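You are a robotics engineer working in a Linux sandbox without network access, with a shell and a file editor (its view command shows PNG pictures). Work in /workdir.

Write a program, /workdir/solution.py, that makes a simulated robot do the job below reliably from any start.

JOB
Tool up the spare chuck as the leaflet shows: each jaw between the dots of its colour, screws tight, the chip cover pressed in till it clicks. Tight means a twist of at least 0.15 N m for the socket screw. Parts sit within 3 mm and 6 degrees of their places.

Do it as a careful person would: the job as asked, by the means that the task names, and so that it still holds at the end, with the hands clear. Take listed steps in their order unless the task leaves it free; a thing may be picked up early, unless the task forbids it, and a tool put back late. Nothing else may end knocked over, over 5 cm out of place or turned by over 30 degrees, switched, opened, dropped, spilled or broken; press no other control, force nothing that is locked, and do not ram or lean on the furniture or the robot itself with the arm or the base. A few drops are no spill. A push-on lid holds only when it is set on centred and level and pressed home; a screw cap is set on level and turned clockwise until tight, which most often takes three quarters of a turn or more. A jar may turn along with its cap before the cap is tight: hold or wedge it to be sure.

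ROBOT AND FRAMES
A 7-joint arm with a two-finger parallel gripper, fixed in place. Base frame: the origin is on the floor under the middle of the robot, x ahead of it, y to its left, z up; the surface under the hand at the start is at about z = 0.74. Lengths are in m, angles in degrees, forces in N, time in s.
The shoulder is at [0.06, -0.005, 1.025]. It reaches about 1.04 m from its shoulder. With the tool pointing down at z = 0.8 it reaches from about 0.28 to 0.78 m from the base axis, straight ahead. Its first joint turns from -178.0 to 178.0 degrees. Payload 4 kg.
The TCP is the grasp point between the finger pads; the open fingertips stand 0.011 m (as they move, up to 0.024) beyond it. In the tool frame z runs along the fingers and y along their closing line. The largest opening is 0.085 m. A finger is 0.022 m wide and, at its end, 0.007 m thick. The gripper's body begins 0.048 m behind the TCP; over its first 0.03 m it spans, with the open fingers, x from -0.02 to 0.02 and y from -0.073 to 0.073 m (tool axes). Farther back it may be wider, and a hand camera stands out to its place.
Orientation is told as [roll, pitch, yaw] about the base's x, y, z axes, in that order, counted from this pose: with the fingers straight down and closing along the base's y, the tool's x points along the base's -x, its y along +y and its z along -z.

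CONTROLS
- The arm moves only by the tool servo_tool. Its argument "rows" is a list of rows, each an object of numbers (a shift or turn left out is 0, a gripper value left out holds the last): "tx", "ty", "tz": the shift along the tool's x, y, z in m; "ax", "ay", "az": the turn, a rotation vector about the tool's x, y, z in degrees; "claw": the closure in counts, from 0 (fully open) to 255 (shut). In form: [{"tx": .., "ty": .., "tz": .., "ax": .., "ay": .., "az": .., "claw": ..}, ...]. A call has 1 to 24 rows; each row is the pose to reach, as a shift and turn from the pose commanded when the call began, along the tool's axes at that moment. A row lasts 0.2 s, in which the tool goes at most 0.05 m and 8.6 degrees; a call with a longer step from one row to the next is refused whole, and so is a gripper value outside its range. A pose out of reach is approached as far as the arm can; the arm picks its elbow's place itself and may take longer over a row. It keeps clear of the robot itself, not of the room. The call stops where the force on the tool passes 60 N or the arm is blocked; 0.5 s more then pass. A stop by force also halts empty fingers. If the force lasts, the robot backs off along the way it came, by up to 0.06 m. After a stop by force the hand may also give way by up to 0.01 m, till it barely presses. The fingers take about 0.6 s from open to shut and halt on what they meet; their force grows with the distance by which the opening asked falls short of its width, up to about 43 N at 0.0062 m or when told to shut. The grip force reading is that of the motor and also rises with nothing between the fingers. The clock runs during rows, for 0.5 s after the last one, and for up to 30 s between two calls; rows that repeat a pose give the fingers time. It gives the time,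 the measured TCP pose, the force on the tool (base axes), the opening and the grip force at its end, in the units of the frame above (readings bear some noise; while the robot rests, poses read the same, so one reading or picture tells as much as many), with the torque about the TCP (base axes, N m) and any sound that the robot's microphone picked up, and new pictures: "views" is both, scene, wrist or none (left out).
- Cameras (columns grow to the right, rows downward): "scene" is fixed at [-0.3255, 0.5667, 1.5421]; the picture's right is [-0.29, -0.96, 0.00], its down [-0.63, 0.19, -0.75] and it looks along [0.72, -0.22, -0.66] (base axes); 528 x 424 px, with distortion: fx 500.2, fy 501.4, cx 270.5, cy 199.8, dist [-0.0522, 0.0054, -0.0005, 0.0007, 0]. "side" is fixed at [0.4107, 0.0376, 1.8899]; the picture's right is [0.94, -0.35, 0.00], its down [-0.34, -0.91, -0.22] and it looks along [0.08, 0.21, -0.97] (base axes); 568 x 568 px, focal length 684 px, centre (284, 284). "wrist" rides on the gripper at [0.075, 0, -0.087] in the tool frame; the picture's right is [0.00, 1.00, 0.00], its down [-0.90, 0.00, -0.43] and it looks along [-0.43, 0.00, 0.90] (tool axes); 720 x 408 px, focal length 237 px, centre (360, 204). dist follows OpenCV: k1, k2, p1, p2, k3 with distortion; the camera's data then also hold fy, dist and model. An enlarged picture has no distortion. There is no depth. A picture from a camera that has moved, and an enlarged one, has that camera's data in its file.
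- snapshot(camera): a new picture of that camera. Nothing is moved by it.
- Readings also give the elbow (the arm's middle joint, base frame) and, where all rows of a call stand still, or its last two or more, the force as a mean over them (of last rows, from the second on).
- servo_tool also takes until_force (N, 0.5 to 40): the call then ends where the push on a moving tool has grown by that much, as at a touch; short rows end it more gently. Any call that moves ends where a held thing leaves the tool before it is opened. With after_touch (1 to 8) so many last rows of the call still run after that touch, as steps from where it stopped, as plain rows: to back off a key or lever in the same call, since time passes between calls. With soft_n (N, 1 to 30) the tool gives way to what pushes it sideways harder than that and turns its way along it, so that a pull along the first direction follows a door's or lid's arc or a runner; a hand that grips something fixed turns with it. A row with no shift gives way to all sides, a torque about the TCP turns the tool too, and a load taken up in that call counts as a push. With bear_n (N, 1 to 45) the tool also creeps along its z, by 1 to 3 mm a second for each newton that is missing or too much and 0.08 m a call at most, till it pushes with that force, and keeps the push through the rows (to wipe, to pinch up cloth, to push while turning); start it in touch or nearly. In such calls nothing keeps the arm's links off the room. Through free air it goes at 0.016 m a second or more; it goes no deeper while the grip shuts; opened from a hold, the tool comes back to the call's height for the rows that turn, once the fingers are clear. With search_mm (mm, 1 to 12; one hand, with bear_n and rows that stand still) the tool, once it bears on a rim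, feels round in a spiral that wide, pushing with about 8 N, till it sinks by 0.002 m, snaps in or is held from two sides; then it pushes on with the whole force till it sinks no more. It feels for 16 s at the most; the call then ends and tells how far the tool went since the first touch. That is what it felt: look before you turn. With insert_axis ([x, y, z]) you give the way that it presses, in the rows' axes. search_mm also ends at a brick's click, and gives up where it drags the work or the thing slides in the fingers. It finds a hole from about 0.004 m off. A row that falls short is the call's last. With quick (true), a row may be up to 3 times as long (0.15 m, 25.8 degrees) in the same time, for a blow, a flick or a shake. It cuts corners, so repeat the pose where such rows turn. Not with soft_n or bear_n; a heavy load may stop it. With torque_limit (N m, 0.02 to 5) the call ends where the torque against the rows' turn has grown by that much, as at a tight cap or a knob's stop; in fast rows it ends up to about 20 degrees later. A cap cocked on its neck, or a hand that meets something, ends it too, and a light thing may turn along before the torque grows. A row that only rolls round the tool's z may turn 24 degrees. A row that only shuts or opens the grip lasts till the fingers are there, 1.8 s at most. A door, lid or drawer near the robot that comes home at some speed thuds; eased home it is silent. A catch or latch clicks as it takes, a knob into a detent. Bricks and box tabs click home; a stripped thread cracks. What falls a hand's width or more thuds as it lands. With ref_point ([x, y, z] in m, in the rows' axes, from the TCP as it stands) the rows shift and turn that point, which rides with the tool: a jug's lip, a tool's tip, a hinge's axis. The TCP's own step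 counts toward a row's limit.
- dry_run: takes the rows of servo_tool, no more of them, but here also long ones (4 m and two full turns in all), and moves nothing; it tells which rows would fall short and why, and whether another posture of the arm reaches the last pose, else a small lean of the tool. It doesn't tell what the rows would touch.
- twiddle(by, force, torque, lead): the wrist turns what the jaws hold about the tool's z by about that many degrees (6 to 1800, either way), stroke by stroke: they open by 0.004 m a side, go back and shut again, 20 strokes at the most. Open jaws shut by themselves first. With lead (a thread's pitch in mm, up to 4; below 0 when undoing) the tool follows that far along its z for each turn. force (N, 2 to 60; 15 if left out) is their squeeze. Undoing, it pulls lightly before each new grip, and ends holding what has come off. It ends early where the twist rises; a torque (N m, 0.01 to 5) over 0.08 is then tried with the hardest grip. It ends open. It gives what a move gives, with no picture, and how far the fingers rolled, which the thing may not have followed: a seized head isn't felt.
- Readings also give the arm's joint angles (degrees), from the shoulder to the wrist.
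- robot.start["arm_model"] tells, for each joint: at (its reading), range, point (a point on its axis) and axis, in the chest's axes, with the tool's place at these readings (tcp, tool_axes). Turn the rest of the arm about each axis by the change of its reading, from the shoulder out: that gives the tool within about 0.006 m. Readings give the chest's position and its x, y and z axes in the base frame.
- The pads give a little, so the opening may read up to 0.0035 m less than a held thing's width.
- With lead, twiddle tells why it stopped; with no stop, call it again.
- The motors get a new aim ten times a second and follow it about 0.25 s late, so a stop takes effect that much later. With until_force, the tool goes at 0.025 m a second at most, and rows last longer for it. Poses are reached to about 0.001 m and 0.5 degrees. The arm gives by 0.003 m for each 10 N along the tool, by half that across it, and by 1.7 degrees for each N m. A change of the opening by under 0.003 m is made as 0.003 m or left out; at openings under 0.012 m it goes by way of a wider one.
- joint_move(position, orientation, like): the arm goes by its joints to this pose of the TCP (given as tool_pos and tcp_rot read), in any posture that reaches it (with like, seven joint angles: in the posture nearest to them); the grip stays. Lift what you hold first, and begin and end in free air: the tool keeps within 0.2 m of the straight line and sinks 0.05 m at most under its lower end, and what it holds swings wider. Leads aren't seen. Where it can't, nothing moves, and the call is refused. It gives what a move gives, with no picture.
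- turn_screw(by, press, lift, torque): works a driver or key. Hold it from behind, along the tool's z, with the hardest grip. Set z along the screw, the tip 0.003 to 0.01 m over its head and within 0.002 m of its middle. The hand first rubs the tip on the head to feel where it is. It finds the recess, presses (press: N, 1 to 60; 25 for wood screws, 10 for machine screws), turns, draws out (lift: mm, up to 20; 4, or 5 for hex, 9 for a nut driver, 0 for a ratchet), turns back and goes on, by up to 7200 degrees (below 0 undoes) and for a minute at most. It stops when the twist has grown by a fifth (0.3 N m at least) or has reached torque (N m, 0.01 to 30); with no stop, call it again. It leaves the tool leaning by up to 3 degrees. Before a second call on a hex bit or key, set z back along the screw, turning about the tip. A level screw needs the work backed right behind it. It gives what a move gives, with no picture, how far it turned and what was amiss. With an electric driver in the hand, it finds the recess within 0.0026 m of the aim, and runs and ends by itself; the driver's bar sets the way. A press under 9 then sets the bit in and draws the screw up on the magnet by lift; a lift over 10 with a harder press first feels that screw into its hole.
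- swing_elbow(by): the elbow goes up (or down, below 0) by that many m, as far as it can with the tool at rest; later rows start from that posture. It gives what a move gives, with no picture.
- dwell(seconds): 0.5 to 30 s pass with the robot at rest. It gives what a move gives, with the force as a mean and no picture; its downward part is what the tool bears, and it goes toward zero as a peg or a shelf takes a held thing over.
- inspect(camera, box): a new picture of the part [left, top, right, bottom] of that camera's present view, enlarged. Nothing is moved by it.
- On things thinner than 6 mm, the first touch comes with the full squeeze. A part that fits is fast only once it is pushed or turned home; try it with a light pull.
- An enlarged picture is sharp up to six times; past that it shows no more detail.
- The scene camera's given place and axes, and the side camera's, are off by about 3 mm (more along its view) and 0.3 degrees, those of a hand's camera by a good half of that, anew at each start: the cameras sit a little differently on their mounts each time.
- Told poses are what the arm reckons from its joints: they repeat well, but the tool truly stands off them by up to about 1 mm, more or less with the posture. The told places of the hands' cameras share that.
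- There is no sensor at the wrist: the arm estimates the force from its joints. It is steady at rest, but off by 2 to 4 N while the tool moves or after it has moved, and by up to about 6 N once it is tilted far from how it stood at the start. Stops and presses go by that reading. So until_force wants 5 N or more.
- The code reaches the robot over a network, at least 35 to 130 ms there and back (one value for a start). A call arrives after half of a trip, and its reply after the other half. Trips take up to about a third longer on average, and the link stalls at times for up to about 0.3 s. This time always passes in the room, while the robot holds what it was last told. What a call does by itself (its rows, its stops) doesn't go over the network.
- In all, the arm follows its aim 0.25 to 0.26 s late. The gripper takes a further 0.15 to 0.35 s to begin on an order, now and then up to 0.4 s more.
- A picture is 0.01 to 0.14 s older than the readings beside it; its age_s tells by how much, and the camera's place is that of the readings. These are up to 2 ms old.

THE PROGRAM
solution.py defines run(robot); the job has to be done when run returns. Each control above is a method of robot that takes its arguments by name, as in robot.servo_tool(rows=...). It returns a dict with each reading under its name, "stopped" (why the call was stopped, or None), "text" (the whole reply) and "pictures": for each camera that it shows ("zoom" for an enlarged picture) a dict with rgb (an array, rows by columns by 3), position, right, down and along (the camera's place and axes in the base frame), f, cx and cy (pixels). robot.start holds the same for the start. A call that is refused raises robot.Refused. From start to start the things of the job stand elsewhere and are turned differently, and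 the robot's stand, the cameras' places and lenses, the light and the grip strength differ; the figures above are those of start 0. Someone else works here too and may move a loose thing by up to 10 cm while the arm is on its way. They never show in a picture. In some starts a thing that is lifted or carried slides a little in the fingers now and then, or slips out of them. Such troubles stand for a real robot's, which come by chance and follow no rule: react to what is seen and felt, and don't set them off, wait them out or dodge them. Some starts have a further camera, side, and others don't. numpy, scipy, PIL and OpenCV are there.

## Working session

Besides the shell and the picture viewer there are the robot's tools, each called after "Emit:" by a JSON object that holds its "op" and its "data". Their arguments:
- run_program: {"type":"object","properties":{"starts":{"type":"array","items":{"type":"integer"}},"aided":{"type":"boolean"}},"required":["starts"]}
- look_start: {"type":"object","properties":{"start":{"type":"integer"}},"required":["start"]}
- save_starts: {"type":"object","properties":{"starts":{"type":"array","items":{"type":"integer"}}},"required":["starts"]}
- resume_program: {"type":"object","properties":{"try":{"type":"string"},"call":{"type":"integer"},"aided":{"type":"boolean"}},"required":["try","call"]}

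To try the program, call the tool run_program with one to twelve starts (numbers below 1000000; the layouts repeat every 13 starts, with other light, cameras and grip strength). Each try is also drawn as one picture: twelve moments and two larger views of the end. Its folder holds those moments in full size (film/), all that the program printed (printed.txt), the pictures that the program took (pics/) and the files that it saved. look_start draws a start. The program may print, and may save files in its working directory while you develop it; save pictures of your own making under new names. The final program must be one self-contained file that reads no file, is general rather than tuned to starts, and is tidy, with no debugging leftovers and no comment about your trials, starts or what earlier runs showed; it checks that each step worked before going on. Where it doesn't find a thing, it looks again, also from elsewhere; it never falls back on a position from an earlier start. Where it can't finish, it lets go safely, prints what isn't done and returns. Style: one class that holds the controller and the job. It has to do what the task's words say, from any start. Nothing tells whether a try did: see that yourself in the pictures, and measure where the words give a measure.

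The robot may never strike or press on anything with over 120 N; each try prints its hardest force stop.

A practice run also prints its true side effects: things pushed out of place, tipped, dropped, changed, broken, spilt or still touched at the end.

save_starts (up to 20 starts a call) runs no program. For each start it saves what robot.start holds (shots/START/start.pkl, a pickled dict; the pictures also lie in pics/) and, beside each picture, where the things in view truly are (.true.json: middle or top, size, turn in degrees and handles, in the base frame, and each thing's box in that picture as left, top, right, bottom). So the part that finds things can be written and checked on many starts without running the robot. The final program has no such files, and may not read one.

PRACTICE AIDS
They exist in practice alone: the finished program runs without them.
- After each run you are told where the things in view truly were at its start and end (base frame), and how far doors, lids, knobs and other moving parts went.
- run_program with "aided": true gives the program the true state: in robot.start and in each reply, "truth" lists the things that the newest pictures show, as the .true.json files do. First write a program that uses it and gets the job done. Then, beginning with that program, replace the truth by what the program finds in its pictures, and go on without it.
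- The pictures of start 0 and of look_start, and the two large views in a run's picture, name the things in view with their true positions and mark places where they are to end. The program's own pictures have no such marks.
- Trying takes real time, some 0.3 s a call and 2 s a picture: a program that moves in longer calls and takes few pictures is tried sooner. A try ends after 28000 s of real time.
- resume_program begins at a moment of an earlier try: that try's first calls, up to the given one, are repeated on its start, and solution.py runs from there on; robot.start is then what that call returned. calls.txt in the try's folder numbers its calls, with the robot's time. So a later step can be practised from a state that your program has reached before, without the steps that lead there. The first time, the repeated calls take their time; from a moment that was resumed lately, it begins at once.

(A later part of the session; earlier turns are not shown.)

Emit:
{"op": "resume_program", "data": {"try": "026_start305", "call": 220, "aided": true}}

```text
start 305: the program ran to its end; ended at 712 s after 264 calls; force stops 0; side effects: jaw screw is still touched; picture: runs/027_start305/film.png
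truly, at the start (base frame, m): jaw key middle [0.603, 0.22, 0.748], turned 135.0 degrees; top jaw middle [0.463, -0.041, 0.758], turned 30.0 degrees; stop post middle [0.603, -0.33, 0.748], turned 165.0 degrees; jaw key middle [0.326, 0.077, 0.748], turned -90.0 degrees; top jaw middle [0.398, 0.048, 0.758], turned -26.0 degrees; stop post middle [0.352, -0.499, 0.765], turned 70.0 degrees; jaw key middle [0.343, -0.211, 0.748], turned 87.0 degrees; top jaw middle [0.516, 0.142, 0.758], turned -128.0 degrees; stop post middle [0.607, -0.616, 0.765], turned -114.0 degrees; socket screw middle [0.419, -0.303, 0.745], turned 121.0 degrees; socket screw middle [0.425, -0.448, 0.762], turned -88.0 degrees; socket screw middle [0.426, -0.5, 0.762], turned -88.0 degrees; chip cover middle [0.555, -0.064, 0.755], turned -93.0 degrees; chuck parts holder middle [0.454, -0.447, 0.75], turned -88.0 degrees; t-handle hex key middle [0.629, -0.454, 0.803], turned -93.0 degrees; hex key holder middle [0.629, -0.455, 0.76], turned -93.0 degrees
truly, at the end (base frame, m): jaw key middle [0.55, -0.2, 0.821], turned 0.0 degrees; top jaw middle [0.563, -0.2, 0.838], turned 0.0 degrees; stop post middle [0.603, -0.33, 0.748], turned 165.0 degrees; jaw key middle [0.49, -0.165, 0.821], turned -60.0 degrees; top jaw middle [0.484, -0.154, 0.838], turned 120.0 degrees; stop post middle [0.352, -0.499, 0.765], turned 70.0 degrees; jaw key middle [0.49, -0.235, 0.821], turned 60.0 degrees; top jaw middle [0.483, -0.246, 0.838], turned -119.0 degrees; stop post middle [0.607, -0.616, 0.765], turned -114.0 degrees; socket screw middle [0.419, -0.303, 0.745], turned 121.0 degrees; socket screw middle [0.576, -0.2, 0.829], turned -180.0 degrees; socket screw middle [0.426, -0.5, 0.762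], turned -88.0 degrees; chip cover middle [0.51, -0.2, 0.817], turned -108.0 degrees; leaflet middle [0.785, -0.106, 0.873], turned -78.0 degrees; t-handle hex key middle [0.629, -0.454, 0.803], turned -93.0 degrees; hex key holder middle [0.629, -0.455, 0.76], turned -93.0 degrees
Traceback (most recent call last):
  File "solution.py", line 1658, in run
    exec(DEV.get("code", "job.work()"), dict(globals(), job=job))
    ~~~~^^^^^^^^^^^^^^^^^^^^^^^^^^^^^^^^^^^^^^^^^^^^^^^^^^^^^^^^^
  File "<string>", line 27, in <module>
  File "solution.py", line 1307, in work_head
    raise RuntimeError("turning was stopped: " + self.reply["stopped"])
RuntimeError: turning was stopped: stopped in row 1: the held thing left the tool; the commanded pose is now the measured one
```

```bash
cd /workdir; grep -e TEST -e Error runs/027_start305/out.txt
```

```text
 239  457.6  TEST run -173.0
 283  502.4  TEST 1 z 0.8647 [ 5. 11.  9.  7. -2. 11.] [25. 27. 30. 33. 25. 16.] -175.0
 327  547.2  TEST 1 z 0.8649 [ 4. 13. 10. -4. -5. -5.] [21. 26. 27. 33. 26. 16.] -177.0
 371  593.2  TEST 0 z 0.8624 [2. 7. 6. 2. 0. 8.] [27. 27. 27. 33. 26. 28.] -176.0
 415  638.7  TEST 2 z 0.8648 [ 8. 17. 16.  4.  0. -0.] [20. 25. 27. 33. 26. 17.] -178.0
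 459  684.0  TEST 3 z 0.8669 [ 7. 20. 19.  9.  0. -2.] [20. 25. 27. 33. 27. 17.] -179.0
    raise RuntimeError("turning was stopped: " + self.reply["stopped"])
RuntimeError: turning was stopped: stopped in row 1: the held thing left the tool; the commanded pose is now the measured one
```

```bash
cd /workdir && ls && wc -l src/*.py && cat src/a_geometry.py src/b_kinds.py
```

```text
base.py
build.py
c1.py
c2.py
c3.py
c4.py
colstat.py
e1.py
e2.py
e3.py
ed.py
exp1.py
fails.py
fit0.py
h1.py
h2.py
h3.py
h4.py
meas.py
mont.py
o1.txt
o2.txt
off.py
p1.py
p2.py
pics
runs
seg.sh
sh1.py
sh2.py
sh3.py
shots
sl.py
solution.py
src
src_013
src_017
src_020
start0
t1.py
t10.py
t11.py
t2.py
t3.py
t4.py
t5.py
t6.py
t7.py
t8.py
t9.py
tq.py
truth.py
tw.py
tw2.py
w1.py
zz.py
  203 src/a_geometry.py
  105 src/b_kinds.py
  371 src/c_vision.py
  245 src/d_motion.py
  162 src/e_plan.py
  254 src/f_hands.py
  150 src/g_job.py
  174 src/z_dev.py
 1664 total
"""Tools up the spare chuck: chip cover, jaw keys, top jaws, screws and stop posts.

Things are found with the wrist camera, by colour and by fitting the edges of their shapes.
Poses are 4 x 4 matrices in metres; shapes are written down in millimetres; angles are degrees.
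"""
from itertools import permutations, product
from types import SimpleNamespace as Record

import cv2
import numpy as np
from numpy.linalg import inv, norm
from scipy.spatial import ConvexHull
from scipy.spatial.transform import Rotation

MM = 0.001
BENCH = 0.74
UP = np.array([0.0, 0.0, 1.0])


# ---------------------------------------------------------------- poses

def pose(at=(0, 0, 0), roll=0, pitch=0, yaw=0):
    matrix = np.eye(4)
    matrix[:3, :3] = Rotation.from_euler("xyz", (roll, pitch, yaw), degrees=True).as_matrix()
    matrix[:3, 3] = at
    return matrix


def twisted(shift, turn):
    """The pose of a shift and a rotation vector."""
    matrix = np.eye(4)
    matrix[:3, :3] = Rotation.from_rotvec(turn, degrees=True).as_matrix()
    matrix[:3, 3] = shift
    return matrix


def turn_of(matrix):
    return Rotation.from_matrix(matrix[:3, :3]).as_rotvec(degrees=True)


def shifted(matrix, shift):
    moved = matrix.copy()
    moved[:3, 3] += shift
    return moved


def apply(matrix, points):
    return np.asarray(points) @ matrix[:3, :3].T + matrix[:3, 3]


def heading(vector):
    return np.degrees(np.arctan2(vector[1], vector[0]))


def along(angle):
    return np.array([np.cos(np.radians(angle)), np.sin(np.radians(angle)), 0.0])


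def wrapped(angle):
    return (angle + 180) % 360 - 180


def lean(matrix):
    """The angle between a frame's z axis and the vertical."""
    return np.degrees(np.arccos(min(1.0, abs(matrix[2, 2]))))


# ---------------------------------------------------------------- shapes

def circle(radius, x=0, y=0, sides=24):
    angles = np.arange(sides) * 2 * np.pi / sides
    return np.c_[np.cos(angles), np.sin(angles)] * radius / np.cos(np.pi / sides) ** 0.7 + (x, y)


def oblong(x0, x1, half):
    return np.array([(x0, -half), (x1, -half), (x1, half), (x0, half)], float)


def ring(outline, z):
    return np.c_[outline, np.full(len(outline), z)]


def prism(outline, z0, z1, chamfer=0):
    """The corners of an upright prism over a convex, anticlockwise outline."""
    sides = np.roll(outline, -1, 0) - outline
    after = sides[:, ::-1] * (-1, 1) / norm(sides, axis=1)[:, None]
    before = np.roll(after, 1, 0)
    inner = outline + chamfer * (before + after) / (1 + (before * after).sum(1))[:, None]
    return np.vstack([ring(inner, z0), ring(outline, z0 + chamfer),
                      ring(outline, z1 - chamfer), ring(inner, z1)])


def shape(solids, marks=(), spacing=2.0):
    """A union of convex solids with flat marks on upward faces: its planes and points along its edges."""
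    hulls = [ConvexHull(solid * MM) for solid in solids]
    planes = [np.unique(hull.equations.round(7), axis=0) for hull in hulls]
    edges = [(a * MM, b * MM, UP, UP, -1) for mark in marks for a, b in zip(mark, np.roll(mark, 1, 0))]
    for index, hull in enumerate(hulls):
        for face, (corners, neighbours) in enumerate(zip(hull.simplices, hull.neighbors)):
            for opposite, other in enumerate(neighbours):
                left, right = hull.equations[[face, other], :3]
                if other > face and left @ right < 0.9999:
                    edges.append((*hull.points[np.delete(corners, opposite)], left, right, index))
    rows = []
    for a, b, left, right, index in edges:
        length = norm(b - a)
        count = max(1, round(length / (spacing * MM)))
        if length > 0.7 * MM and (length > 1.5 * MM or left @ right < 0.9 or index < 0):
            rows += [np.r_[a + (b - a) * (k + 0.5) / count, (b - a) / length, left, right, index]
                     for k in range(count)]
    rows = np.array(rows)
    for index, faces in enumerate(planes):
        height = rows[:, :3] @ faces[:, :3].T + faces[:, 3]
        buried = (height.max(1) < 1e-5) & ((height > -1e-5).sum(1) < 2)
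        rows = rows[~(buried & (rows[:, 12] >= 0) & (rows[:, 12] != index))]
    corners = [hull.points[hull.vertices] for hull in hulls]
    every = np.vstack(corners)
    centre = (every.min(0) + every.max(0)) / 2
    return Record(points=rows[:, :3], tangents=rows[:, 3:6], left=rows[:, 6:9], right=rows[:, 9:12],
                  crease=((rows[:, 6:9] * rows[:, 9:12]).sum(1) < 0.9) | (rows[:, 12] < 0),
                  planes=planes, corners=corners, every=every, middle=centre,
                  radius=norm(every - centre, axis=1).max())


def distance(form, points):
    """How far points (in the shape's frame) lie outside a shape; below zero inside it."""
    return np.min([(points @ faces[:, :3].T + faces[:, 3]).max(1) for faces in form.planes], axis=0)


def free_way(form, eyes, points, margin=0.0):
    """The share of each line from eye to point that lies before the shape, grown by the margin (in its frame)."""
    share = np.ones(len(points))
    for faces in form.planes:
        start = eyes @ faces[:, :3].T + faces[:, 3] - margin
        rate = (points - eyes) @ faces[:, :3].T
        when = -start / np.where(np.abs(rate) < 1e-12, 1e-12, rate)
        enter, leave = np.where(rate < 0, when, 0).max(1), np.where(rate >= 0, when, 1).min(1)
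        share = np.where(enter < np.minimum(leave, share), enter, share)
    return share


def upper_side(form, at):
    """Points spread over what is seen of a placed shape from straight above, short of its rim."""
    corners = apply(at, form.every)
    (x0, y0, low), (x1, y1, high) = corners.min(0), corners.max(0) + (0, 0, MM)
    tops = np.array(list(product(np.linspace(x0, x1, 18), np.linspace(y0, y1, 18), [high])))
    fall = (low - high) * UP
    share = free_way(form, apply(inv(at), tops), apply(inv(at), tops + fall), -0.8 * MM)
    return (tops + share[:, None] * fall)[share < 1] + 0.8 * MM * UP


def resting(form, roll=0, pitch=0):
    """The pose of a shape that rests, so turned, on the plane z = 0 with its middle over the origin."""
    turned = pose(roll=roll, pitch=pitch)
    x, y, _ = apply(turned, form.middle)
    return shifted(turned, (-x, -y, -apply(turned, form.every)[:, 2].min()))


def middle(part):
    return apply(part.at, part.form.middle)


def clash(part, other):
    """Whether two supposed parts stand in each other's way, so that only one can be real."""
    apart = norm(middle(part) - middle(other))
    if apart < 0.012 + 0.014 * (part.form is KEY and other.form is POST):
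        return True
    return apart < 0.07 and distance(other.form, apply(inv(other.at) @ part.at, part.form.points)).min() < -2 * MM


def chuck_shape():
    solids = [prism(circle(100, sides=48), -70, -58), prism(circle(79.5, sides=48), -60, 0, 1)]
    marks = [ring(circle(18.9), 0)]
    for angle in (0, 120, 240):
        station = pose(yaw=angle)
        solids.append(apply(station, prism(oblong(24, 81.8, 15), -8, 10)))
        marks += [apply(station, mark) for mark in (
            ring(oblong(32.9, 47.1, 11), 10), ring(circle(4.7, 66, 0, 12), 10),
            ring(circle(6.5, 64, 25, 16), 0), ring(circle(6.5, 64, -25, 16), 0),
            ring(circle(5.7, *60 * along(60)[:2], 16), 0))]
    return shape(solids, marks, spacing=4)


def jaw_shape():
    def outline(back):
        return np.array([(-40, -5), (-35, -15), (back, -15), (back, 15), (-35, 15), (-40, 5)])
    return shape([prism(outline(14), 0, 18, 0.7), prism(outline(-16), 0, 36, 0.7)], [ring(circle(5.1, sides=16), 18)])


HOLDER_HOLES = [(x, y) for x in (-52, 0, 52) for y in (-30, 30)]
CHUCK = chuck_shape()
HOLDER = shape([prism(oblong(-75, 75, 52), 0, 20)], [ring(circle(5.3, x, y, 10), 20) for x, y in HOLDER_HOLES], 5)
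HEX_KEY = shape([prism(oblong(-45, 45, 40), 0, 40), prism(circle(3.5, sides=6), 40, 102),
                 prism(circle(38, sides=12), 102, 120)], spacing=5)  # with room for the handle at any turn
LEAFLET = shape([np.array([(x, y, z) for x in (-210, 210) for y, z in ((0, 0), (134, 265), (193, 0))], float)],
                spacing=10)
COVER = shape([prism(circle(18, sides=32), 0, 8), prism(circle(21, sides=32), 7.2, 10.5, 0.8),
               prism(circle(8), 8, 30, 1.4)])
KEY = shape([prism(oblong(-6, 6, 10), 0, 16, 0.95)], spacing=1.5)
JAW = jaw_shape()
SCREW = shape([prism(circle(3.7, sides=16), 0, 27, 1.2), prism(circle(6.5), 25, 33, 0.4)],
              [ring(circle(3.6, sides=12), 33)])
POST = shape([prism(circle(5), 0, 14, 0.8), prism(circle(8), 12, 51, 1)])

# A kind of part: its shape and colour; the turns (roll, pitch) in which it can rest, the usual one first;
# the turns that leave it the same; its seat at a station of the chuck; how far it slides in and how much of
# that it may drop (mm); and its grips. A grip is the axis pinched (None: any across z), the width, two corners
# of the face that the pads meet, and how far the fingertips may pass the nearest point of that face (mm).
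ANY_YAW = [(0, 0, yaw) for yaw in range(0, 360, 15)]
JAW_TRAITS = dict(
    form=JAW, rests=((0, 0), (90, 0), (-90, 0), (0, 90), (180, 0), (180, 31)), same=[(0, 0, 0)],
    seat=pose((0.066, 0, 0.01)), stroke=9, drop=0,
    grips=((1, 30, (-28, 0, 2), (-16, 0, 36), (25, 18, 12)), (0, 24, (-28, -5, 19), (-28, 5, 36), (14, 10)),
           (0, 54, (-13, -5, 0), (-13, 5, 18), (13, 9)), (1, 30, (-20, 0, 0), (12, 0, 18), (15, 10)),
           (2, 18, (-14, -15, 9), (10, 15, 9), (16, 10))))
KINDS = {
    "chip cover": Record(
        form=COVER, colour="dark", rests=((0, 0), (180, 0), (0, 125)), same=ANY_YAW,
        seat=pose((0, 0, -0.008)), stroke=8, drop=0,
        grips=((None, 16, (0, 0, 16), (0, 0, 29), (13, 9)), (None, 42, (0, 0, 7.5), (0, 0, 10), (10, 7)))),
    "jaw key": Record(
        form=KEY, colour="grey", rests=((0, 0), (90, 0), (0, 90)), same=list(product((0, 180), (0,), (0, 180))),
        seat=pose((0.04, 0, 0.003)), stroke=7, drop=0,
        grips=((1, 20, (-5, 0, 1), (5, 0, 15), (6.5, 5, 9)), (0, 12, (0, -9, 1), (0, 9, 15), (6.5, 5, 9)),
               (2, 16, (-5, -9, 8), (5, 9, 8), (8, 6)))),
    "red jaw": Record(colour="red", **JAW_TRAITS),
    "blue jaw": Record(colour="blue", **JAW_TRAITS),
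    "yellow jaw": Record(colour="yellow", **JAW_TRAITS),
    "screw": Record(
        form=SCREW, colour="dark", rests=((0, 83), (180, 0)), same=ANY_YAW,
        seat=pose((0.066, 0, 0.0095)), stroke=18.5, drop=9,
        grips=((None, 14, (0, 0, 25), (0, 0, 33), (10, 7)), (2, 33, (-2, -2, 16.5), (2, 2, 16.5), (8, 6)),
               (None, 7.4, (0, 0, 2), (0, 0, 12), (12, 8)))),
    "stop post": Record(
        form=POST, colour="yellow", rests=((0, 0), (0, 90), (180, 0)), same=ANY_YAW,
        seat=pose((0.03, 0.052, -0.012)), stroke=12, drop=3,
        grips=((None, 16, (0, 0, 26), (0, 0, 50), (22, 16, 11)), (2, 51, (-3, -3, 25.5), (3, 3, 25.5), (9, 7)),
               (None, 16, (0, 0, 13), (0, 0, 30), (14, 9)))),
}
TILTS = (0, 7, -7, 14, -14, 22, -22, 32, -32, 42, -42, 52, -52, 62, -62)
EASY = 140  # a grasp that costs more is taken only if there is no easy detour
TIGHT = 0.15  # N m
THREAD = 0.0065  # how far a screw runs down
SWING, HEAD_ROOM = 26, 0.019  # a stroke on a screw goes this far to each side, and back at this opening
WOOD = np.array([0.28, -0.38, 4.75])  # the bench's colour: log of red / green, of blue / green and of green


# ---------------------------------------------------------------- the hand

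FULL_OPENING = 0.0851
PAD = 0.011  # half the width of a finger
TOOL_DOWN = pose(pitch=180)
CAMERA_MOUNT = pose((0.075, 0, -0.087), pitch=-25.5) @ pose(yaw=90)
CAMERA_FOCAL, CAMERA_SIZE = 237.0, np.array([720, 408])


def fingertip(opening):
    """How far the fingertips stand beyond the TCP at this opening."""
    return 0.011 + 0.93 * (np.sqrt(0.057 ** 2 - (opening / 2 - 0.005) ** 2) - 0.043)


def claw(opening):
    return int(np.clip(round(255 * (1 - opening / FULL_OPENING)), 0, 255))


def hand_boxes(opening, tip=None):
    """The hand as boxes (low corner, high corner) in the tool frame; the first six are the fingers."""
    y, z = opening / 2 / MM, (tip or fingertip(opening)) / MM
    finger = [((-11, y, z - 38), (11, y + 7, z)), ((-11, y + 7, z - 45), (11, y + 14, z - 7)),
              ((-19, y, z - 60), (19, y + 33, z - 37))]
    mirrored = [((lo[0], -hi[1], lo[2]), (hi[0], -lo[1], hi[2])) for lo, hi in finger]
    body = [((-20, -73, -110), (20, 73, z - 60)), ((-54, -42, -127), (40, 42, -78)),
            ((0, -46, -175), (98, 46, -80)), ((-48, -48, -380), (48, 48, -120))]
    return np.array(finger + mirrored + body) * MM


def box_corners(boxes):
    picks = np.indices((2, 2, 2)).reshape(3, -1).T
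    return boxes[:, picks, np.arange(3)]


def finger_shape(opening):
    """The fingers, as far as needed to tell what they hide."""
    boxes = hand_boxes(opening)[:6]
    planes = [np.vstack([np.c_[-np.eye(3), lo], np.c_[np.eye(3), -hi]]) for lo, hi in boxes]
    return Record(planes=planes, corners=list(box_corners(boxes)), middle=np.zeros(3), radius=0.1)


class ChuckSetter:
    """Drives the arm and does the job. A step that goes wrong raises RuntimeError and is tried again."""

    def __init__(self, robot):
        self.robot = robot
        self.reply = self.tool = None
        self.read(robot.start)
        model = robot.start["arm_model"]
        shoulder, elbow, wrist = np.array(model["point"])[[1, 3, 5]]
        self.shoulder = shoulder @ np.array(robot.start["chest axes"]) + robot.start["chest position"]
        self.links = norm(elbow - shoulder), norm(wrist - elbow), norm(model["tcp"] - wrist)
        self.mount = CAMERA_MOUNT
        self.wood = WOOD
        self.bench = BENCH
        self.chuck = self.stations = None
        self.fixtures, self.spots, self.steps, self.loose = [], [], [], []
        self.bare_views = []  # pictures of the chuck with nothing on it
        self.held = None
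        self.missing = {}  # for a kind of part, the point where one was last
        self.failed = []  # tool poses from which a pick did not work
```

```bash
cd /workdir && cat src/f_hands.py
```

```text
    # ------------------------------------------------------------ picking up

    def choose(self, step):
        """The grasp for the handiest loose part for a step; looks first for one that has gone missing."""
        if step.kind in self.missing or not self.stock(step.kind):
            self.search(step.kind, self.missing.pop(step.kind, None))
        parts = sorted(self.stock(step.kind), key=lambda part: -part.score)[:4]
        if plan := self.best_plan(parts, step.at):
            return plan
        if parts:
            self.miss(parts[0], middle(parts[0]))
            raise RuntimeError("it cannot be taken as it lies")
        step.failures += 2
        raise RuntimeError("it was not found")

    def fetch(self, step):
        """Looks closely at a part, grips it and lifts it. Returns the pose to which it is to be brought."""
        plan = self.choose(step)
        for _ in range(4):
            part, point = plan.part, middle(plan.part)
            self.go(plan.tool @ pose((0, 0, -0.08)), plan.opening)
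            if part.astray:
                return self.grip(plan)
            seen = [other for other in self.review([self.look(point, 0.055)]) if other.kind == step.kind]
            if all(norm(middle(other) - point) > 0.02 for other in seen):
                self.failed.append(plan.tool)
                self.miss(part, point)
                seen = []
            plan = self.best_plan(seen, step.at, point)
            if plan is None:
                plan = self.choose(step)
                continue
            move = inv(self.tool) @ plan.tool
            if norm(middle(plan.part) - point) < 0.02 and norm(move[:2, 3]) < 0.02 and norm(turn_of(move)) < 25:
                return self.grip(plan)
        raise RuntimeError("it could not be seen well enough to take it")

    def grip(self, plan):
        """Comes down on a part, with a last look on the way, shuts the fingers on it and lifts it."""
        part, above = plan.part, plan.tool @ pose((0, 0, -0.065))
        hold = inv(plan.tool) @ part.at
        self.follow([above], opening=plan.opening)
        self.follow([plan.tool @ pose((0, 0, -0.03))], 0.005, until_force=12)
        view = self.look(middle(part), part.form.radius + 0.012)
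        blockers = self.obstacles(but=part)
        at, share = self.fit([view], part.form, part.at, (1, 1, 0, 0, 0, 2), blockers=blockers)
        if share < 0.15 or self.colour_share([view], part, at, blockers) < 0.3:
            self.back_out(plan, above, "it is no longer where it was")
        self.follow([at @ inv(hold)], 0.005, until_force=12)
        if self.tool[2, 3] - (at @ inv(hold))[2, 3] > 0.003:
            self.back_out(plan, above, "the fingers do not get round it")
        self.ease()
        if not -0.0045 < self.set_fingers(0) - plan.width < 0.0025:
            self.back_out(plan, above, "the fingers did not get hold of it")
        part.hold = shifted(hold, (inv(self.tool) @ at - hold)[:3, 3] * (1, 0, 1))
        part.at, part.width, part.spot = at, plan.width, plan.spot
        self.held = part
        self.loose = [other for other in self.loose if other is not part]
        self.follow([shifted(self.tool, 0.035 * UP)], 0.012)
        self.check_hold()
        return plan.place

    def back_out(self, plan, above, reason):
        """Gives a pick up."""
        self.set_fingers(plan.opening)
        self.follow([above])
        self.failed.append(plan.tool)
        self.miss(plan.part, middle(plan.part))
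        raise RuntimeError(reason)

    def check_hold(self):
        """Raises if the held part has left the fingers, and notes where to look for it."""
        if self.held is not None and self.reply["opening"] < self.held.width - 0.0055:
            self.miss(self.held, self.tool[:3, 3])
            self.held = None
            raise RuntimeError("it slipped out of the fingers")

    # ------------------------------------------------------------ putting in

    def measure_hold(self):
        """Sees how the held part really sits in the fingers: as it was taken, or slid down in them."""
        part, blockers = self.held, self.obstacles(loose=False)
        at = self.tool @ part.hold
        view = self.look(apply(at, part.form.middle), 0.7 * part.form.radius + 0.016)
        x, _, z = -(UP + at[:3, :3] @ part.at[2, :3]) @ self.tool[:3, :3]  # the mean of down then and now
        axes, fits = self.tool @ pose(apply(part.hold, part.spot), pitch=heading((z, x))), []
        for slide, doubt in ((0, 0), (0.0025, 0.04), (0.005, 0.06)):
            shift = slide * axes[:3, 2]
            slid, share = self.fit([view], part.form, shifted(at, shift), (0.45, 0.3, 0.9, 0.5, 1.5, 0.5),
                                   shifted(axes, shift), blockers)
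            fits.append((slid, share - doubt))
        at, share = max(fits, key=lambda fit: fit[1])
        if share > 0.2:
            part.hold = inv(self.tool) @ at

    def measure_seat(self, place):
        """A seat in the chuck or the holder as the camera sees it from here, which takes the arm's errors out."""
        part = self.held
        form, at, slack = CHUCK, self.chuck, (0.7, 0.7, 0.2, 0, 0, 0.2)
        if not self.on_chuck(place):
            form, at, slack = HOLDER, next(at for form, at in self.fixtures if form is HOLDER), (2, 2, 0, 0, 0, 1)
        view = self.look(place[:3, 3] + 0.01 * UP, 0.06)
        blockers = [(other.form, other.at) for other in self.fitted()] + [(part.form, self.tool @ part.hold)]
        seen, share = self.fit([view], form, at, slack, pose(place[:3, 3]), blockers)
        return seen @ inv(at) @ place if share > 0.2 else place

    def aim(self, place):
        """The tool pose at which the held part is let go at a place; a round part keeps its turn."""
        part = self.held
        if KINDS[part.kind].same is ANY_YAW:
            place = place @ pose(yaw=turn_of(inv(place) @ self.tool @ part.hold)[2])
        return shifted(place @ inv(part.hold), UP * self.release_room(part, place, part.hold, part.width)[1])

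    def is_down(self, place, drop):
        """Whether the held part has come down to where it may be let go."""
        part = self.held
        self.check_hold()
        if (self.tool @ part.hold - place)[2, 3] > drop + 0.003:
            self.measure_hold()
        slack = 0.004 if part.form is COVER else 0.003
        return (self.tool @ part.hold - place)[2, 3] < max(drop + slack, KINDS[part.kind].drop * MM)

    def lower(self, place, drop):
        """Lowers the held part till it is down or catches; true if it is down."""
        self.ease()
        self.follow([shifted(self.tool, ((place - self.tool @ self.held.hold)[2, 3] + drop) * UP)], 0.004, until_force=8)
        return self.is_down(place, drop)

    def insert(self, place):
        """Brings the held part over its seat and slides it in, feeling for the hole if it catches."""
        part = self.held
        stroke = KINDS[part.kind].stroke * MM
        self.go(shifted(place @ inv(part.hold), (stroke + 0.018) * UP))
        self.measure_hold()
        place = self.measure_seat(place)
        goal = self.aim(place)
        drop = (goal @ part.hold - place)[2, 3]
        above, tip = shifted(goal, (stroke - drop + 0.003) * UP), part.hold[:3, 3].copy()
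        self.align(above, tip)
        if self.lower(place, drop) or self.lower(place, drop):
            return
        if lean(self.tool) < 20:
            for _ in range(2):
                self.ease()
                self.bear(10, search_mm=4)
                if self.is_down(place, drop):
                    return
        else:  # the arm's own search goes by a force reading that is poor with the hand tilted
            for radius, turn in product((1.2, 2.4), (0, 180, 60, 240, 120, 300)):
                self.follow([shifted(self.tool, (above - self.tool)[2, 3] * UP)])
                self.align(shifted(above, radius * MM * along(turn + 25 * radius)), tip)
                if self.lower(place, drop):
                    return
        raise RuntimeError("it does not go in")

    def set_down(self, place):
        """Puts the held part on the bench or into the holder, to take it anew."""
        if self.held.form is SCREW and self.holder_hole(place[:3, 3], 2 * MM) is not None:
            self.insert(place)
        else:
            self.go(shifted(place @ inv(self.held.hold), 0.025 * UP))
            self.measure_hold()
            goal = self.aim(place)
            self.follow([shifted(goal, 0.008 * UP)])
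            self.follow([shifted(self.tool, (goal - self.tool)[2, 3] * UP)], 0.003, until_force=6)
            self.check_hold()
        part = self.let_go()
        part.at, part.astray = place, self.on_chuck(place)
        self.loose.append(part)

    def press_home(self):
        """Presses the held cover down until it clicks."""
        for force in (30, 36, 42):
            heard = self.bear(force, 15)["text"]
            if "snap" in heard or "click" in heard:
                return
        raise RuntimeError("it did not click")

    def let_go(self):
        """Opens the fingers a little and lifts them off the part, which is returned."""
        part, self.held = self.held, None
        self.ease()
        self.set_fingers(part.width + 0.005)
        self.follow([shifted(self.tool, 0.04 * UP)], 0.015)
        return part

    def fit_part(self, step):
        """Takes a part of the step's kind, puts it into its seat and sees that it sits."""
        for _ in range(4):
            place = self.fetch(step)
            if self.on_chuck(place):
                break
            self.set_down(place)
        else:
            raise RuntimeError("it could not be brought into a handy position")
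        self.insert(place)
        if step.form is COVER:
            self.press_home()
        self.let_go()
        if not self.sits(step):
            self.miss(step, middle(step))
            raise RuntimeError("it does not sit in its place")
        step.placed = True

    # ------------------------------------------------------------ tightening

    def work_head(self, grip, *moves):
        """One call round a screw's head. A move is an angle to turn to, or "open" or "shut" for the fingers."""
        angles, claws = [], {}
        for move in moves:
            if move in ("open", "shut"):
                claws[len(angles)] = claw(HEAD_ROOM if move == "open" else 0)
                angles.append(grip.angle)
            else:
                angles += list(np.linspace(grip.angle, move, int(abs(move - grip.angle) / 20) + 2)[1:])
                grip.angle = move
        poses = [grip.axis @ pose(yaw=angle) @ grip.hand for angle in angles]
        start, grip.last = grip.last, poses[-1]
        if self.send(poses, claws, start, quick=True)["stopped"]:
            raise RuntimeError("turning was stopped: " + self.reply["stopped"])
        return self.reply["ft_torque"][2]

    def twist(self, grip):
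        """The most twist that a screw's head meets in a stroke; a mean over several, as the reading is rough."""
        self.work_head(grip, "open")
        grip.last, twists = self.tool, []
        for _ in range(6):
            idle = self.work_head(grip, "open", SWING)
            stroke = [self.work_head(grip, "shut", SWING / 2)]
            stroke += [self.work_head(grip, share * SWING) for share in (0, -0.5, -1)]
            twists.append(np.array(stroke) - idle)
        return np.mean(twists, 0).max()

    def tighten(self, screw):
        """Runs a screw down with the fingers, in short strokes beside the jaw's step, until it is tight."""
        axis = screw.station @ pose((0.066, 0, 0.0293 + fingertip(0.013)))
        hands = [pose((0.0045, 0, 0), yaw=yaw) @ TOOL_DOWN for yaw in (0, 180)]
        hand = min(hands, key=lambda hand: abs(self.joints(axis @ hand)[0][0, 6]))
        self.go(shifted(axis @ hand, 0.03 * UP), HEAD_ROOM + 0.002)
        self.align(shifted(axis @ hand, 0.016 * UP), inv(hand)[:3, 3])
        self.follow([shifted(self.tool, UP * (axis - self.tool)[2, 3])], 0.004, until_force=12)
        if (self.tool - axis)[2, 3] > 0.002:
            raise RuntimeError("the fingers do not get round the screw's head")
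        grip = Record(axis=axis, hand=hand, angle=0, last=axis @ hand)
        for _ in range(13):
            self.work_head(grip, *["open", SWING, "shut", -SWING] * 3)
        grip.axis = shifted(axis, 1.2 * MM * UP)  # higher up, the head gives the fingers more purchase
        if not any(self.twist(grip) >= TIGHT for _ in range(5)):
            raise RuntimeError("the screw turns without getting tight")
        self.work_head(grip, "open", 0)
        self.follow([shifted(self.tool, 0.035 * UP)], 0.015)
        if not self.sits(screw, [THREAD]):
            raise RuntimeError("the screw's head does not lie on the jaw")
```

```bash
cd /workdir && cat src/g_job.py src/z_dev.py
```

```text
    # ------------------------------------------------------------ checking and searching

    def fitted(self):
        return [step for step in self.steps if step.placed]

    def stock(self, kind):
        return [part for part in self.loose if part.kind == kind]

    def miss(self, part, point):
        """Notes that a part has to be looked for round a point."""
        self.loose = [other for other in self.loose if other is not part]
        self.missing[part.kind] = point.copy()

    def shows(self, step, views, depths=None):
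        """Whether these pictures show a step's part in its seat; a screw may be just entered or run down."""
        blockers = [(CHUCK, self.chuck)] + [(other.form, other.at) for other in self.fitted() if other is not step]
        for depth in depths or ([0, THREAD] if step.form is SCREW else [0]):
            seat = shifted(step.at, -depth * UP)
            at, share = self.fit(views, step.form, seat, (1.2, 1.2, 0, 0, 0, 1.5), blockers=blockers)
            if (share > 0.2 and norm(apply(at - seat, step.form.middle)) < 0.002
                    and self.colour_share(views, step, at, blockers) > 0.8):
                return True
        return False

    def sits(self, step, depths=None):
        """Looks from above, if need be from several sides, whether a step's part is in its seat."""
        yaw = self.yaw()
        for turn in (0, 70, -70):
            self.view_from(middle(step), 0.1, yaw + turn, 0.01)
            if self.shows(step, [self.look(middle(step), 0.7 * step.form.radius + 0.018)], depths):
                return True
        return False

    def audit(self):
        """Checks that all that was fitted still sits, and whether the part in hand has fallen into its seat."""
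        views = self.circle_chuck()
        for step in self.steps:
            covered = step.form is KEY and any(jaw.form is JAW and jaw.station is step.station for jaw in self.fitted())
            if step.placed and not covered and not self.shows(step, views) and not self.sits(step):
                step.placed = step.done = False
                self.miss(step, middle(step))
        step = next((step for step in self.steps if not step.done), None)
        if step and not step.placed and step.form is not COVER and self.shows(step, views) and self.sits(step):
            step.placed = True
            self.missing.pop(step.kind, None)

    def lacking(self, kind):
        """How many parts of a kind are still needed beyond those whose place is known."""
        return sum(step.kind == kind and not step.placed for step in self.steps) - len(self.stock(kind))

    def comb(self, enough):
        """Sweeps the bench again, on one arc after another, until enough is found."""
        centre = heading(self.chuck[:3, 3] - self.shoulder)
        for radius in (0.5, 0.62, 0.43):
            if not enough():
                self.review(self.sweep(centre + np.arange(-64, 65, 16) + 80 * (0.58 - radius), radius))

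    def search(self, kind, point):
        """Looks for a part of this kind: round the point where it was last, on the chuck and all over the bench."""
        target = max(0, self.lacking(kind) - 1)
        looks = [self.circle_chuck]
        if point is not None:
            looks.insert(int(norm((point - self.chuck[:3, 3])[:2]) < 0.12), lambda: self.circle_point(point))
        for take in looks:
            views = take()
            self.review(views)
            if self.lacking(kind) > target:
                self.hunt(kind, views)
            if self.lacking(kind) <= target:
                return
        self.comb(lambda: self.lacking(kind) <= target)

    def hunt(self, kind, views):
        pass

    # ------------------------------------------------------------ the job

    def list_steps(self):
        """The parts to fit, in the leaflet's order; of three alike, the one with the farthest seat comes first."""
        stations = {colour: self.chuck @ pose(yaw=angle) for colour, angle in self.stations.items()}
        groups = [[("chip cover", "chip cover", self.chuck)]]
        groups += [[(f"{word} ({colour})", f"{colour} jaw" if word == "jaw" else word, station)
                    for colour, station in stations.items()] for word in ("jaw key", "jaw", "screw", "stop post")]
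        for group in groups:
            steps = [Record(name=name, kind=kind, form=KINDS[kind].form, station=station, placed=False, done=False,
                            at=station @ KINDS[kind].seat, failures=0) for name, kind, station in group]
            self.steps += sorted(steps, key=lambda step: -norm(step.at[:3, 3] - self.shoulder))

    def do(self, step):
        if not step.placed:
            self.fit_part(step)
        if step.form is SCREW:
            self.tighten(step)
        step.done = True

    def get_clear(self):
        """Frees the hand: lowers a held part onto what is under it, lets go and rises."""
        if self.held is not None:
            self.follow([shifted(self.tool, UP * (self.bench - self.tool[2, 3]))], 0.005, until_force=8)
            self.miss(self.held, self.tool[:3, 3])
            self.let_go()
        elif self.reply["grip_force"] > 10:
            self.set_fingers(self.reply["opening"] + 0.007)
        self.follow([self.within_reach(shifted(self.tool, 0.03 * UP))], 0.015)

    def recover(self):
        """After a mishap: puts a held part back, gets the hand clear and checks the chuck if it was near."""
        near = self.steps and norm((self.tool - self.chuck)[:2, 3]) < 0.15
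        if self.held is not None:
            try:
                self.follow([self.within_reach(shifted(self.tool, 0.03 * UP))], 0.012)
                self.check_hold()
                self.set_down(self.held.at)
            except RuntimeError as trouble:
                print(f"putting it back: {trouble}")
        self.get_clear()
        if near:
            self.audit()

    def work(self):
        """Does the steps in order, each again if it goes wrong, and checks the whole at the end."""
        start, check = (Record(name=name, failures=0) for name in ("finding the chuck", "the last check"))
        step, troubled, checked = start, False, False
        while step.failures < 9 and not checked:
            try:
                if troubled:
                    self.recover()
                    troubled = False
                step = next((step for step in self.steps if not step.done), check if self.steps else start)
                if step is start:
                    self.survey()
                    self.list_steps()
                    self.comb(lambda: max(map(self.lacking, KINDS)) <= 0)
                elif step is check:
                    self.audit()
                    checked = all(step.done for step in self.steps)
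                    check.failures += 3
                else:
                    self.do(step)
            except (RuntimeError, self.robot.Refused) as trouble:
                print(f"{step.name}: {trouble}")
                step.failures, troubled = step.failures + 1, True
        self.get_clear()
        undone = [step.name for step in self.steps if not step.done] if self.steps else [start.name]
        print("Not done: " + ", ".join(undone) if undone else "The chuck is tooled up.")


def run(robot):
    ChuckSetter(robot).work()


# ================================================================ development layer
import sys, pickle, time, traceback, os
np.set_printoptions(precision=4, suppress=True, linewidth=200)
DEV = __DEV__
FORMS = {id(v): k for k, v in list(globals().items()) if isinstance(v, Record) and hasattr(v, "planes")}


class Spy:
    def __init__(self, robot):
        self.inner, self.start, self.Refused, self.n, self.t = robot, robot.start, robot.Refused, DEV.get("call", 0), 0.0
        self.truth = robot.start.get("truth", [])
        self.log = open("trace.txt", "w", buffering=1)
        self.peak = 0

    def __getattr__(self, name):
        def call(**kw):
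            self.n += 1
            try:
                r = getattr(self.inner, name)(**kw)
            except self.Refused as e:
                print(self.n, name, "REFUSED", e, file=self.log)
                raise
            self.t = r.get("time", self.t)
            if r.get("truth"):
                self.truth = r["truth"]
            short = {k: (len(v) if k == "rows" else v) for k, v in kw.items() if k not in ("insert_axis", "like")}
            extra = [l for l in r.get("text", "").split("\n") if not l.startswith(("time", "tool_pos", "tcp_rot", "wrist_force", "ft_torque", "opening", "grip_force", "joint", "elbow", "chest", "truth"))]
            print(self.n, name, short, "t", r.get("time"), np.round(r.get("tool_pos", []), 4), np.round(r.get("tcp_rot", []), 1), "F", r.get("wrist_force"), "Tz", r.get("ft_torque", [0, 0, 0])[2], "op", r.get("opening"), "g", r.get("grip_force"), "STOP " + str(r["stopped"]) if r.get("stopped") else "", " ".join(extra)[:200] if name != "inspect" else "", "q", np.round(r.get("joint angles", [])).astype(int), file=self.log)
            return r
        return call


def short(a):
    if isinstance(a, np.ndarray):
        if a.shape == (4, 4):
            return "<%s %s>" % (np.round(a[:3, 3], 4), np.round(Rotation.from_matrix(a[:3, :3]).as_euler("xyz", degrees=True), 1))
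        return str(np.round(a, 4))
    if isinstance(a, Record):
        if hasattr(a, "planes"):
            return FORMS.get(id(a), "?")
        if hasattr(a, "name"):
            return a.name
        if hasattr(a, "kind"):
            return "%s@%s/l%d/s%.2f" % (a.kind, np.round(middle(a), 4), lean(a.at), getattr(a, "score", 0))
        if hasattr(a, "tool") and hasattr(a, "part"):
            return "plan(%s cost %.0f tilt %.0f open %.3f tool %s)" % (short(a.part), a.cost, lean(a.tool), a.opening, short(a.tool))
        return "view"
    if isinstance(a, (list, tuple)):
        return "[" + ", ".join(short(x) for x in a) + "]"
    return "%.3f" % a if isinstance(a, (float, np.floating)) else str(a)


class Dev(ChuckSetter):
    depth = 0

    def say(self, *a):
        print("%4d %6.1f %s" % (self.robot.n, self.robot.t, "  " * self.depth), *a)

    def picture(self, box):
        reply = self.robot.inspect(camera="wrist", box=[int(side) for side in box])
        pic = reply["pictures"]["zoom"]
        view = self.develop(pic, self.tool, self.reply["opening"])
        view.rgb, view.n = pic["rgb"], self.robot.n
        small = {k: v for k, v in pic.items() if k != "rgb"}
        small["png"] = cv2.imencode(".png", pic["rgb"])[1]
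        with open("views.pkl", "ab") as f:
            pickle.dump(dict(n=view.n, pic=small, tool=self.tool, opening=self.reply["opening"], mount=self.mount, truth=self.robot.truth,
                             who=[fr.name for fr in traceback.extract_stack() if fr.name != "outer"][-6:-1], state=self.state()), f)
        return view

    def draw(self, view, things, tag, blockers=()):
        im = view.rgb[..., ::-1].copy()
        for form, at in things:
            for u, w in self.project(view, self.outline(view, form, at, blockers)[0]):
                cv2.circle(im, (int(u * 16), int(w * 16)), 14, (0, 255, 0), -1, cv2.LINE_AA, 4)
        os.makedirs("ov", exist_ok=True)
        cv2.imwrite("ov/%04d_%s.jpg" % (view.n, tag), im)

    def fit(self, views, form, guess, slack, axes=None, blockers=(), calibrate=False):
        at, share = super().fit(views, form, guess, slack, axes, blockers, calibrate)
        who = sys._getframe(1).f_code.co_name
        if who not in ("confirm", "<listcomp>", "best_fit", "spot_chuck"):
            ax = pose(apply(guess, form.middle)) if axes is None else axes
            move = inv(ax) @ at @ inv(guess) @ ax
            self.say("fit", who, FORMS.get(id(form)), "share %.2f" % share, "mm", np.round(move[:3, 3] * 1000, 2), "deg", np.round(turn_of(move), 2))
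            if who != "hunt": self.draw(views[0], [(form, at)], who + "_" + FORMS.get(id(form), ""), blockers)
        return at, share

    def detect(self, view):
        parts = super().detect(view)
        self.draw(view, [(p.form, p.at) for p in parts], "detect")
        return parts

    def state(self):
        def pack(p):
            return None if p is None else dict(vars(p), form=FORMS[id(p.form)])
        d = {k: v for k, v in vars(self).items() if k not in ("robot", "reply", "tool", "depth", "bare_views")}
        d["bare"] = [v.n for v in self.bare_views]
        for k in ("steps", "loose"):
            d[k] = [pack(p) for p in d[k]]
        d["held"] = pack(d["held"])
        d["fixtures"] = [(FORMS[id(f)], at) for f, at in d["fixtures"]]
        return d

    def restore(self, d):
        def unpack(p):
            return None if p is None else Record(**dict(p, form=globals()[p["form"]]))
        d = dict(d)
        d.pop("bare")
        for k in ("steps", "loose"):
            d[k] = [unpack(p) for p in d[k]]
        d["held"] = unpack(d["held"])
        d["fixtures"] = [(globals()[f], at) for f, at in d["fixtures"]]
        vars(self).update(d)
        for e in pickle.loads(DEV["bare"]) if DEV.get("bare") else []:
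            self.bare_views.append(self.develop(dict(e["pic"], rgb=cv2.imdecode(e["pic"]["png"], 1)), e["tool"], e["opening"]))
            self.bare_views[-1].n = e["n"]

    def do(self, step):
        with open("states.pkl", "ab") as f:
            pickle.dump((self.robot.n, step.name, self.state()), f)
        return super().do(step)

    def colour_share(self, *a):
        share = super().colour_share(*a)
        self.say("colour %.2f" % share)
        return share

    if DEV.get("notight"):
        def tighten(self, screw, *a):
            pass


def traced(name):
    inner = getattr(Dev, name)

    def outer(self, *a, **k):
        self.say(">", name, *[short(x) for x in a if not callable(x)][:3])
        self.depth += 1
        t0 = time.process_time()
        try:
            r = inner(self, *a, **k)
        except Exception as e:
            self.depth -= 1
            self.say("! FAIL", name, repr(e))
            raise
        self.depth -= 1
        if r is not None:
            self.say("<", name, short(r)[:900], "cpu %.1f" % (time.process_time() - t0))
        return r
    setattr(Dev, name, outer)


for _n in __TRACED__:
    if hasattr(Dev, _n):
        traced(_n)


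def run(robot):
    real = sys.stdout
    sys.stdout = open("out.txt", "w", buffering=1)
    try:
        job = Dev(Spy(robot))
        if DEV.get("state"):
            job.restore(pickle.loads(DEV["state"]))
        exec(DEV.get("code", "job.work()"), dict(globals(), job=job))
        print("END", job.robot.n, job.robot.t)
    except BaseException:
        traceback.print_exc(file=sys.stdout)
    sys.stdout = real
    lines = open("out.txt").read().split("\n")
    print("\n".join(l[:150] for l in lines if l and not l[:4].strip().isdigit())[-700:])
```

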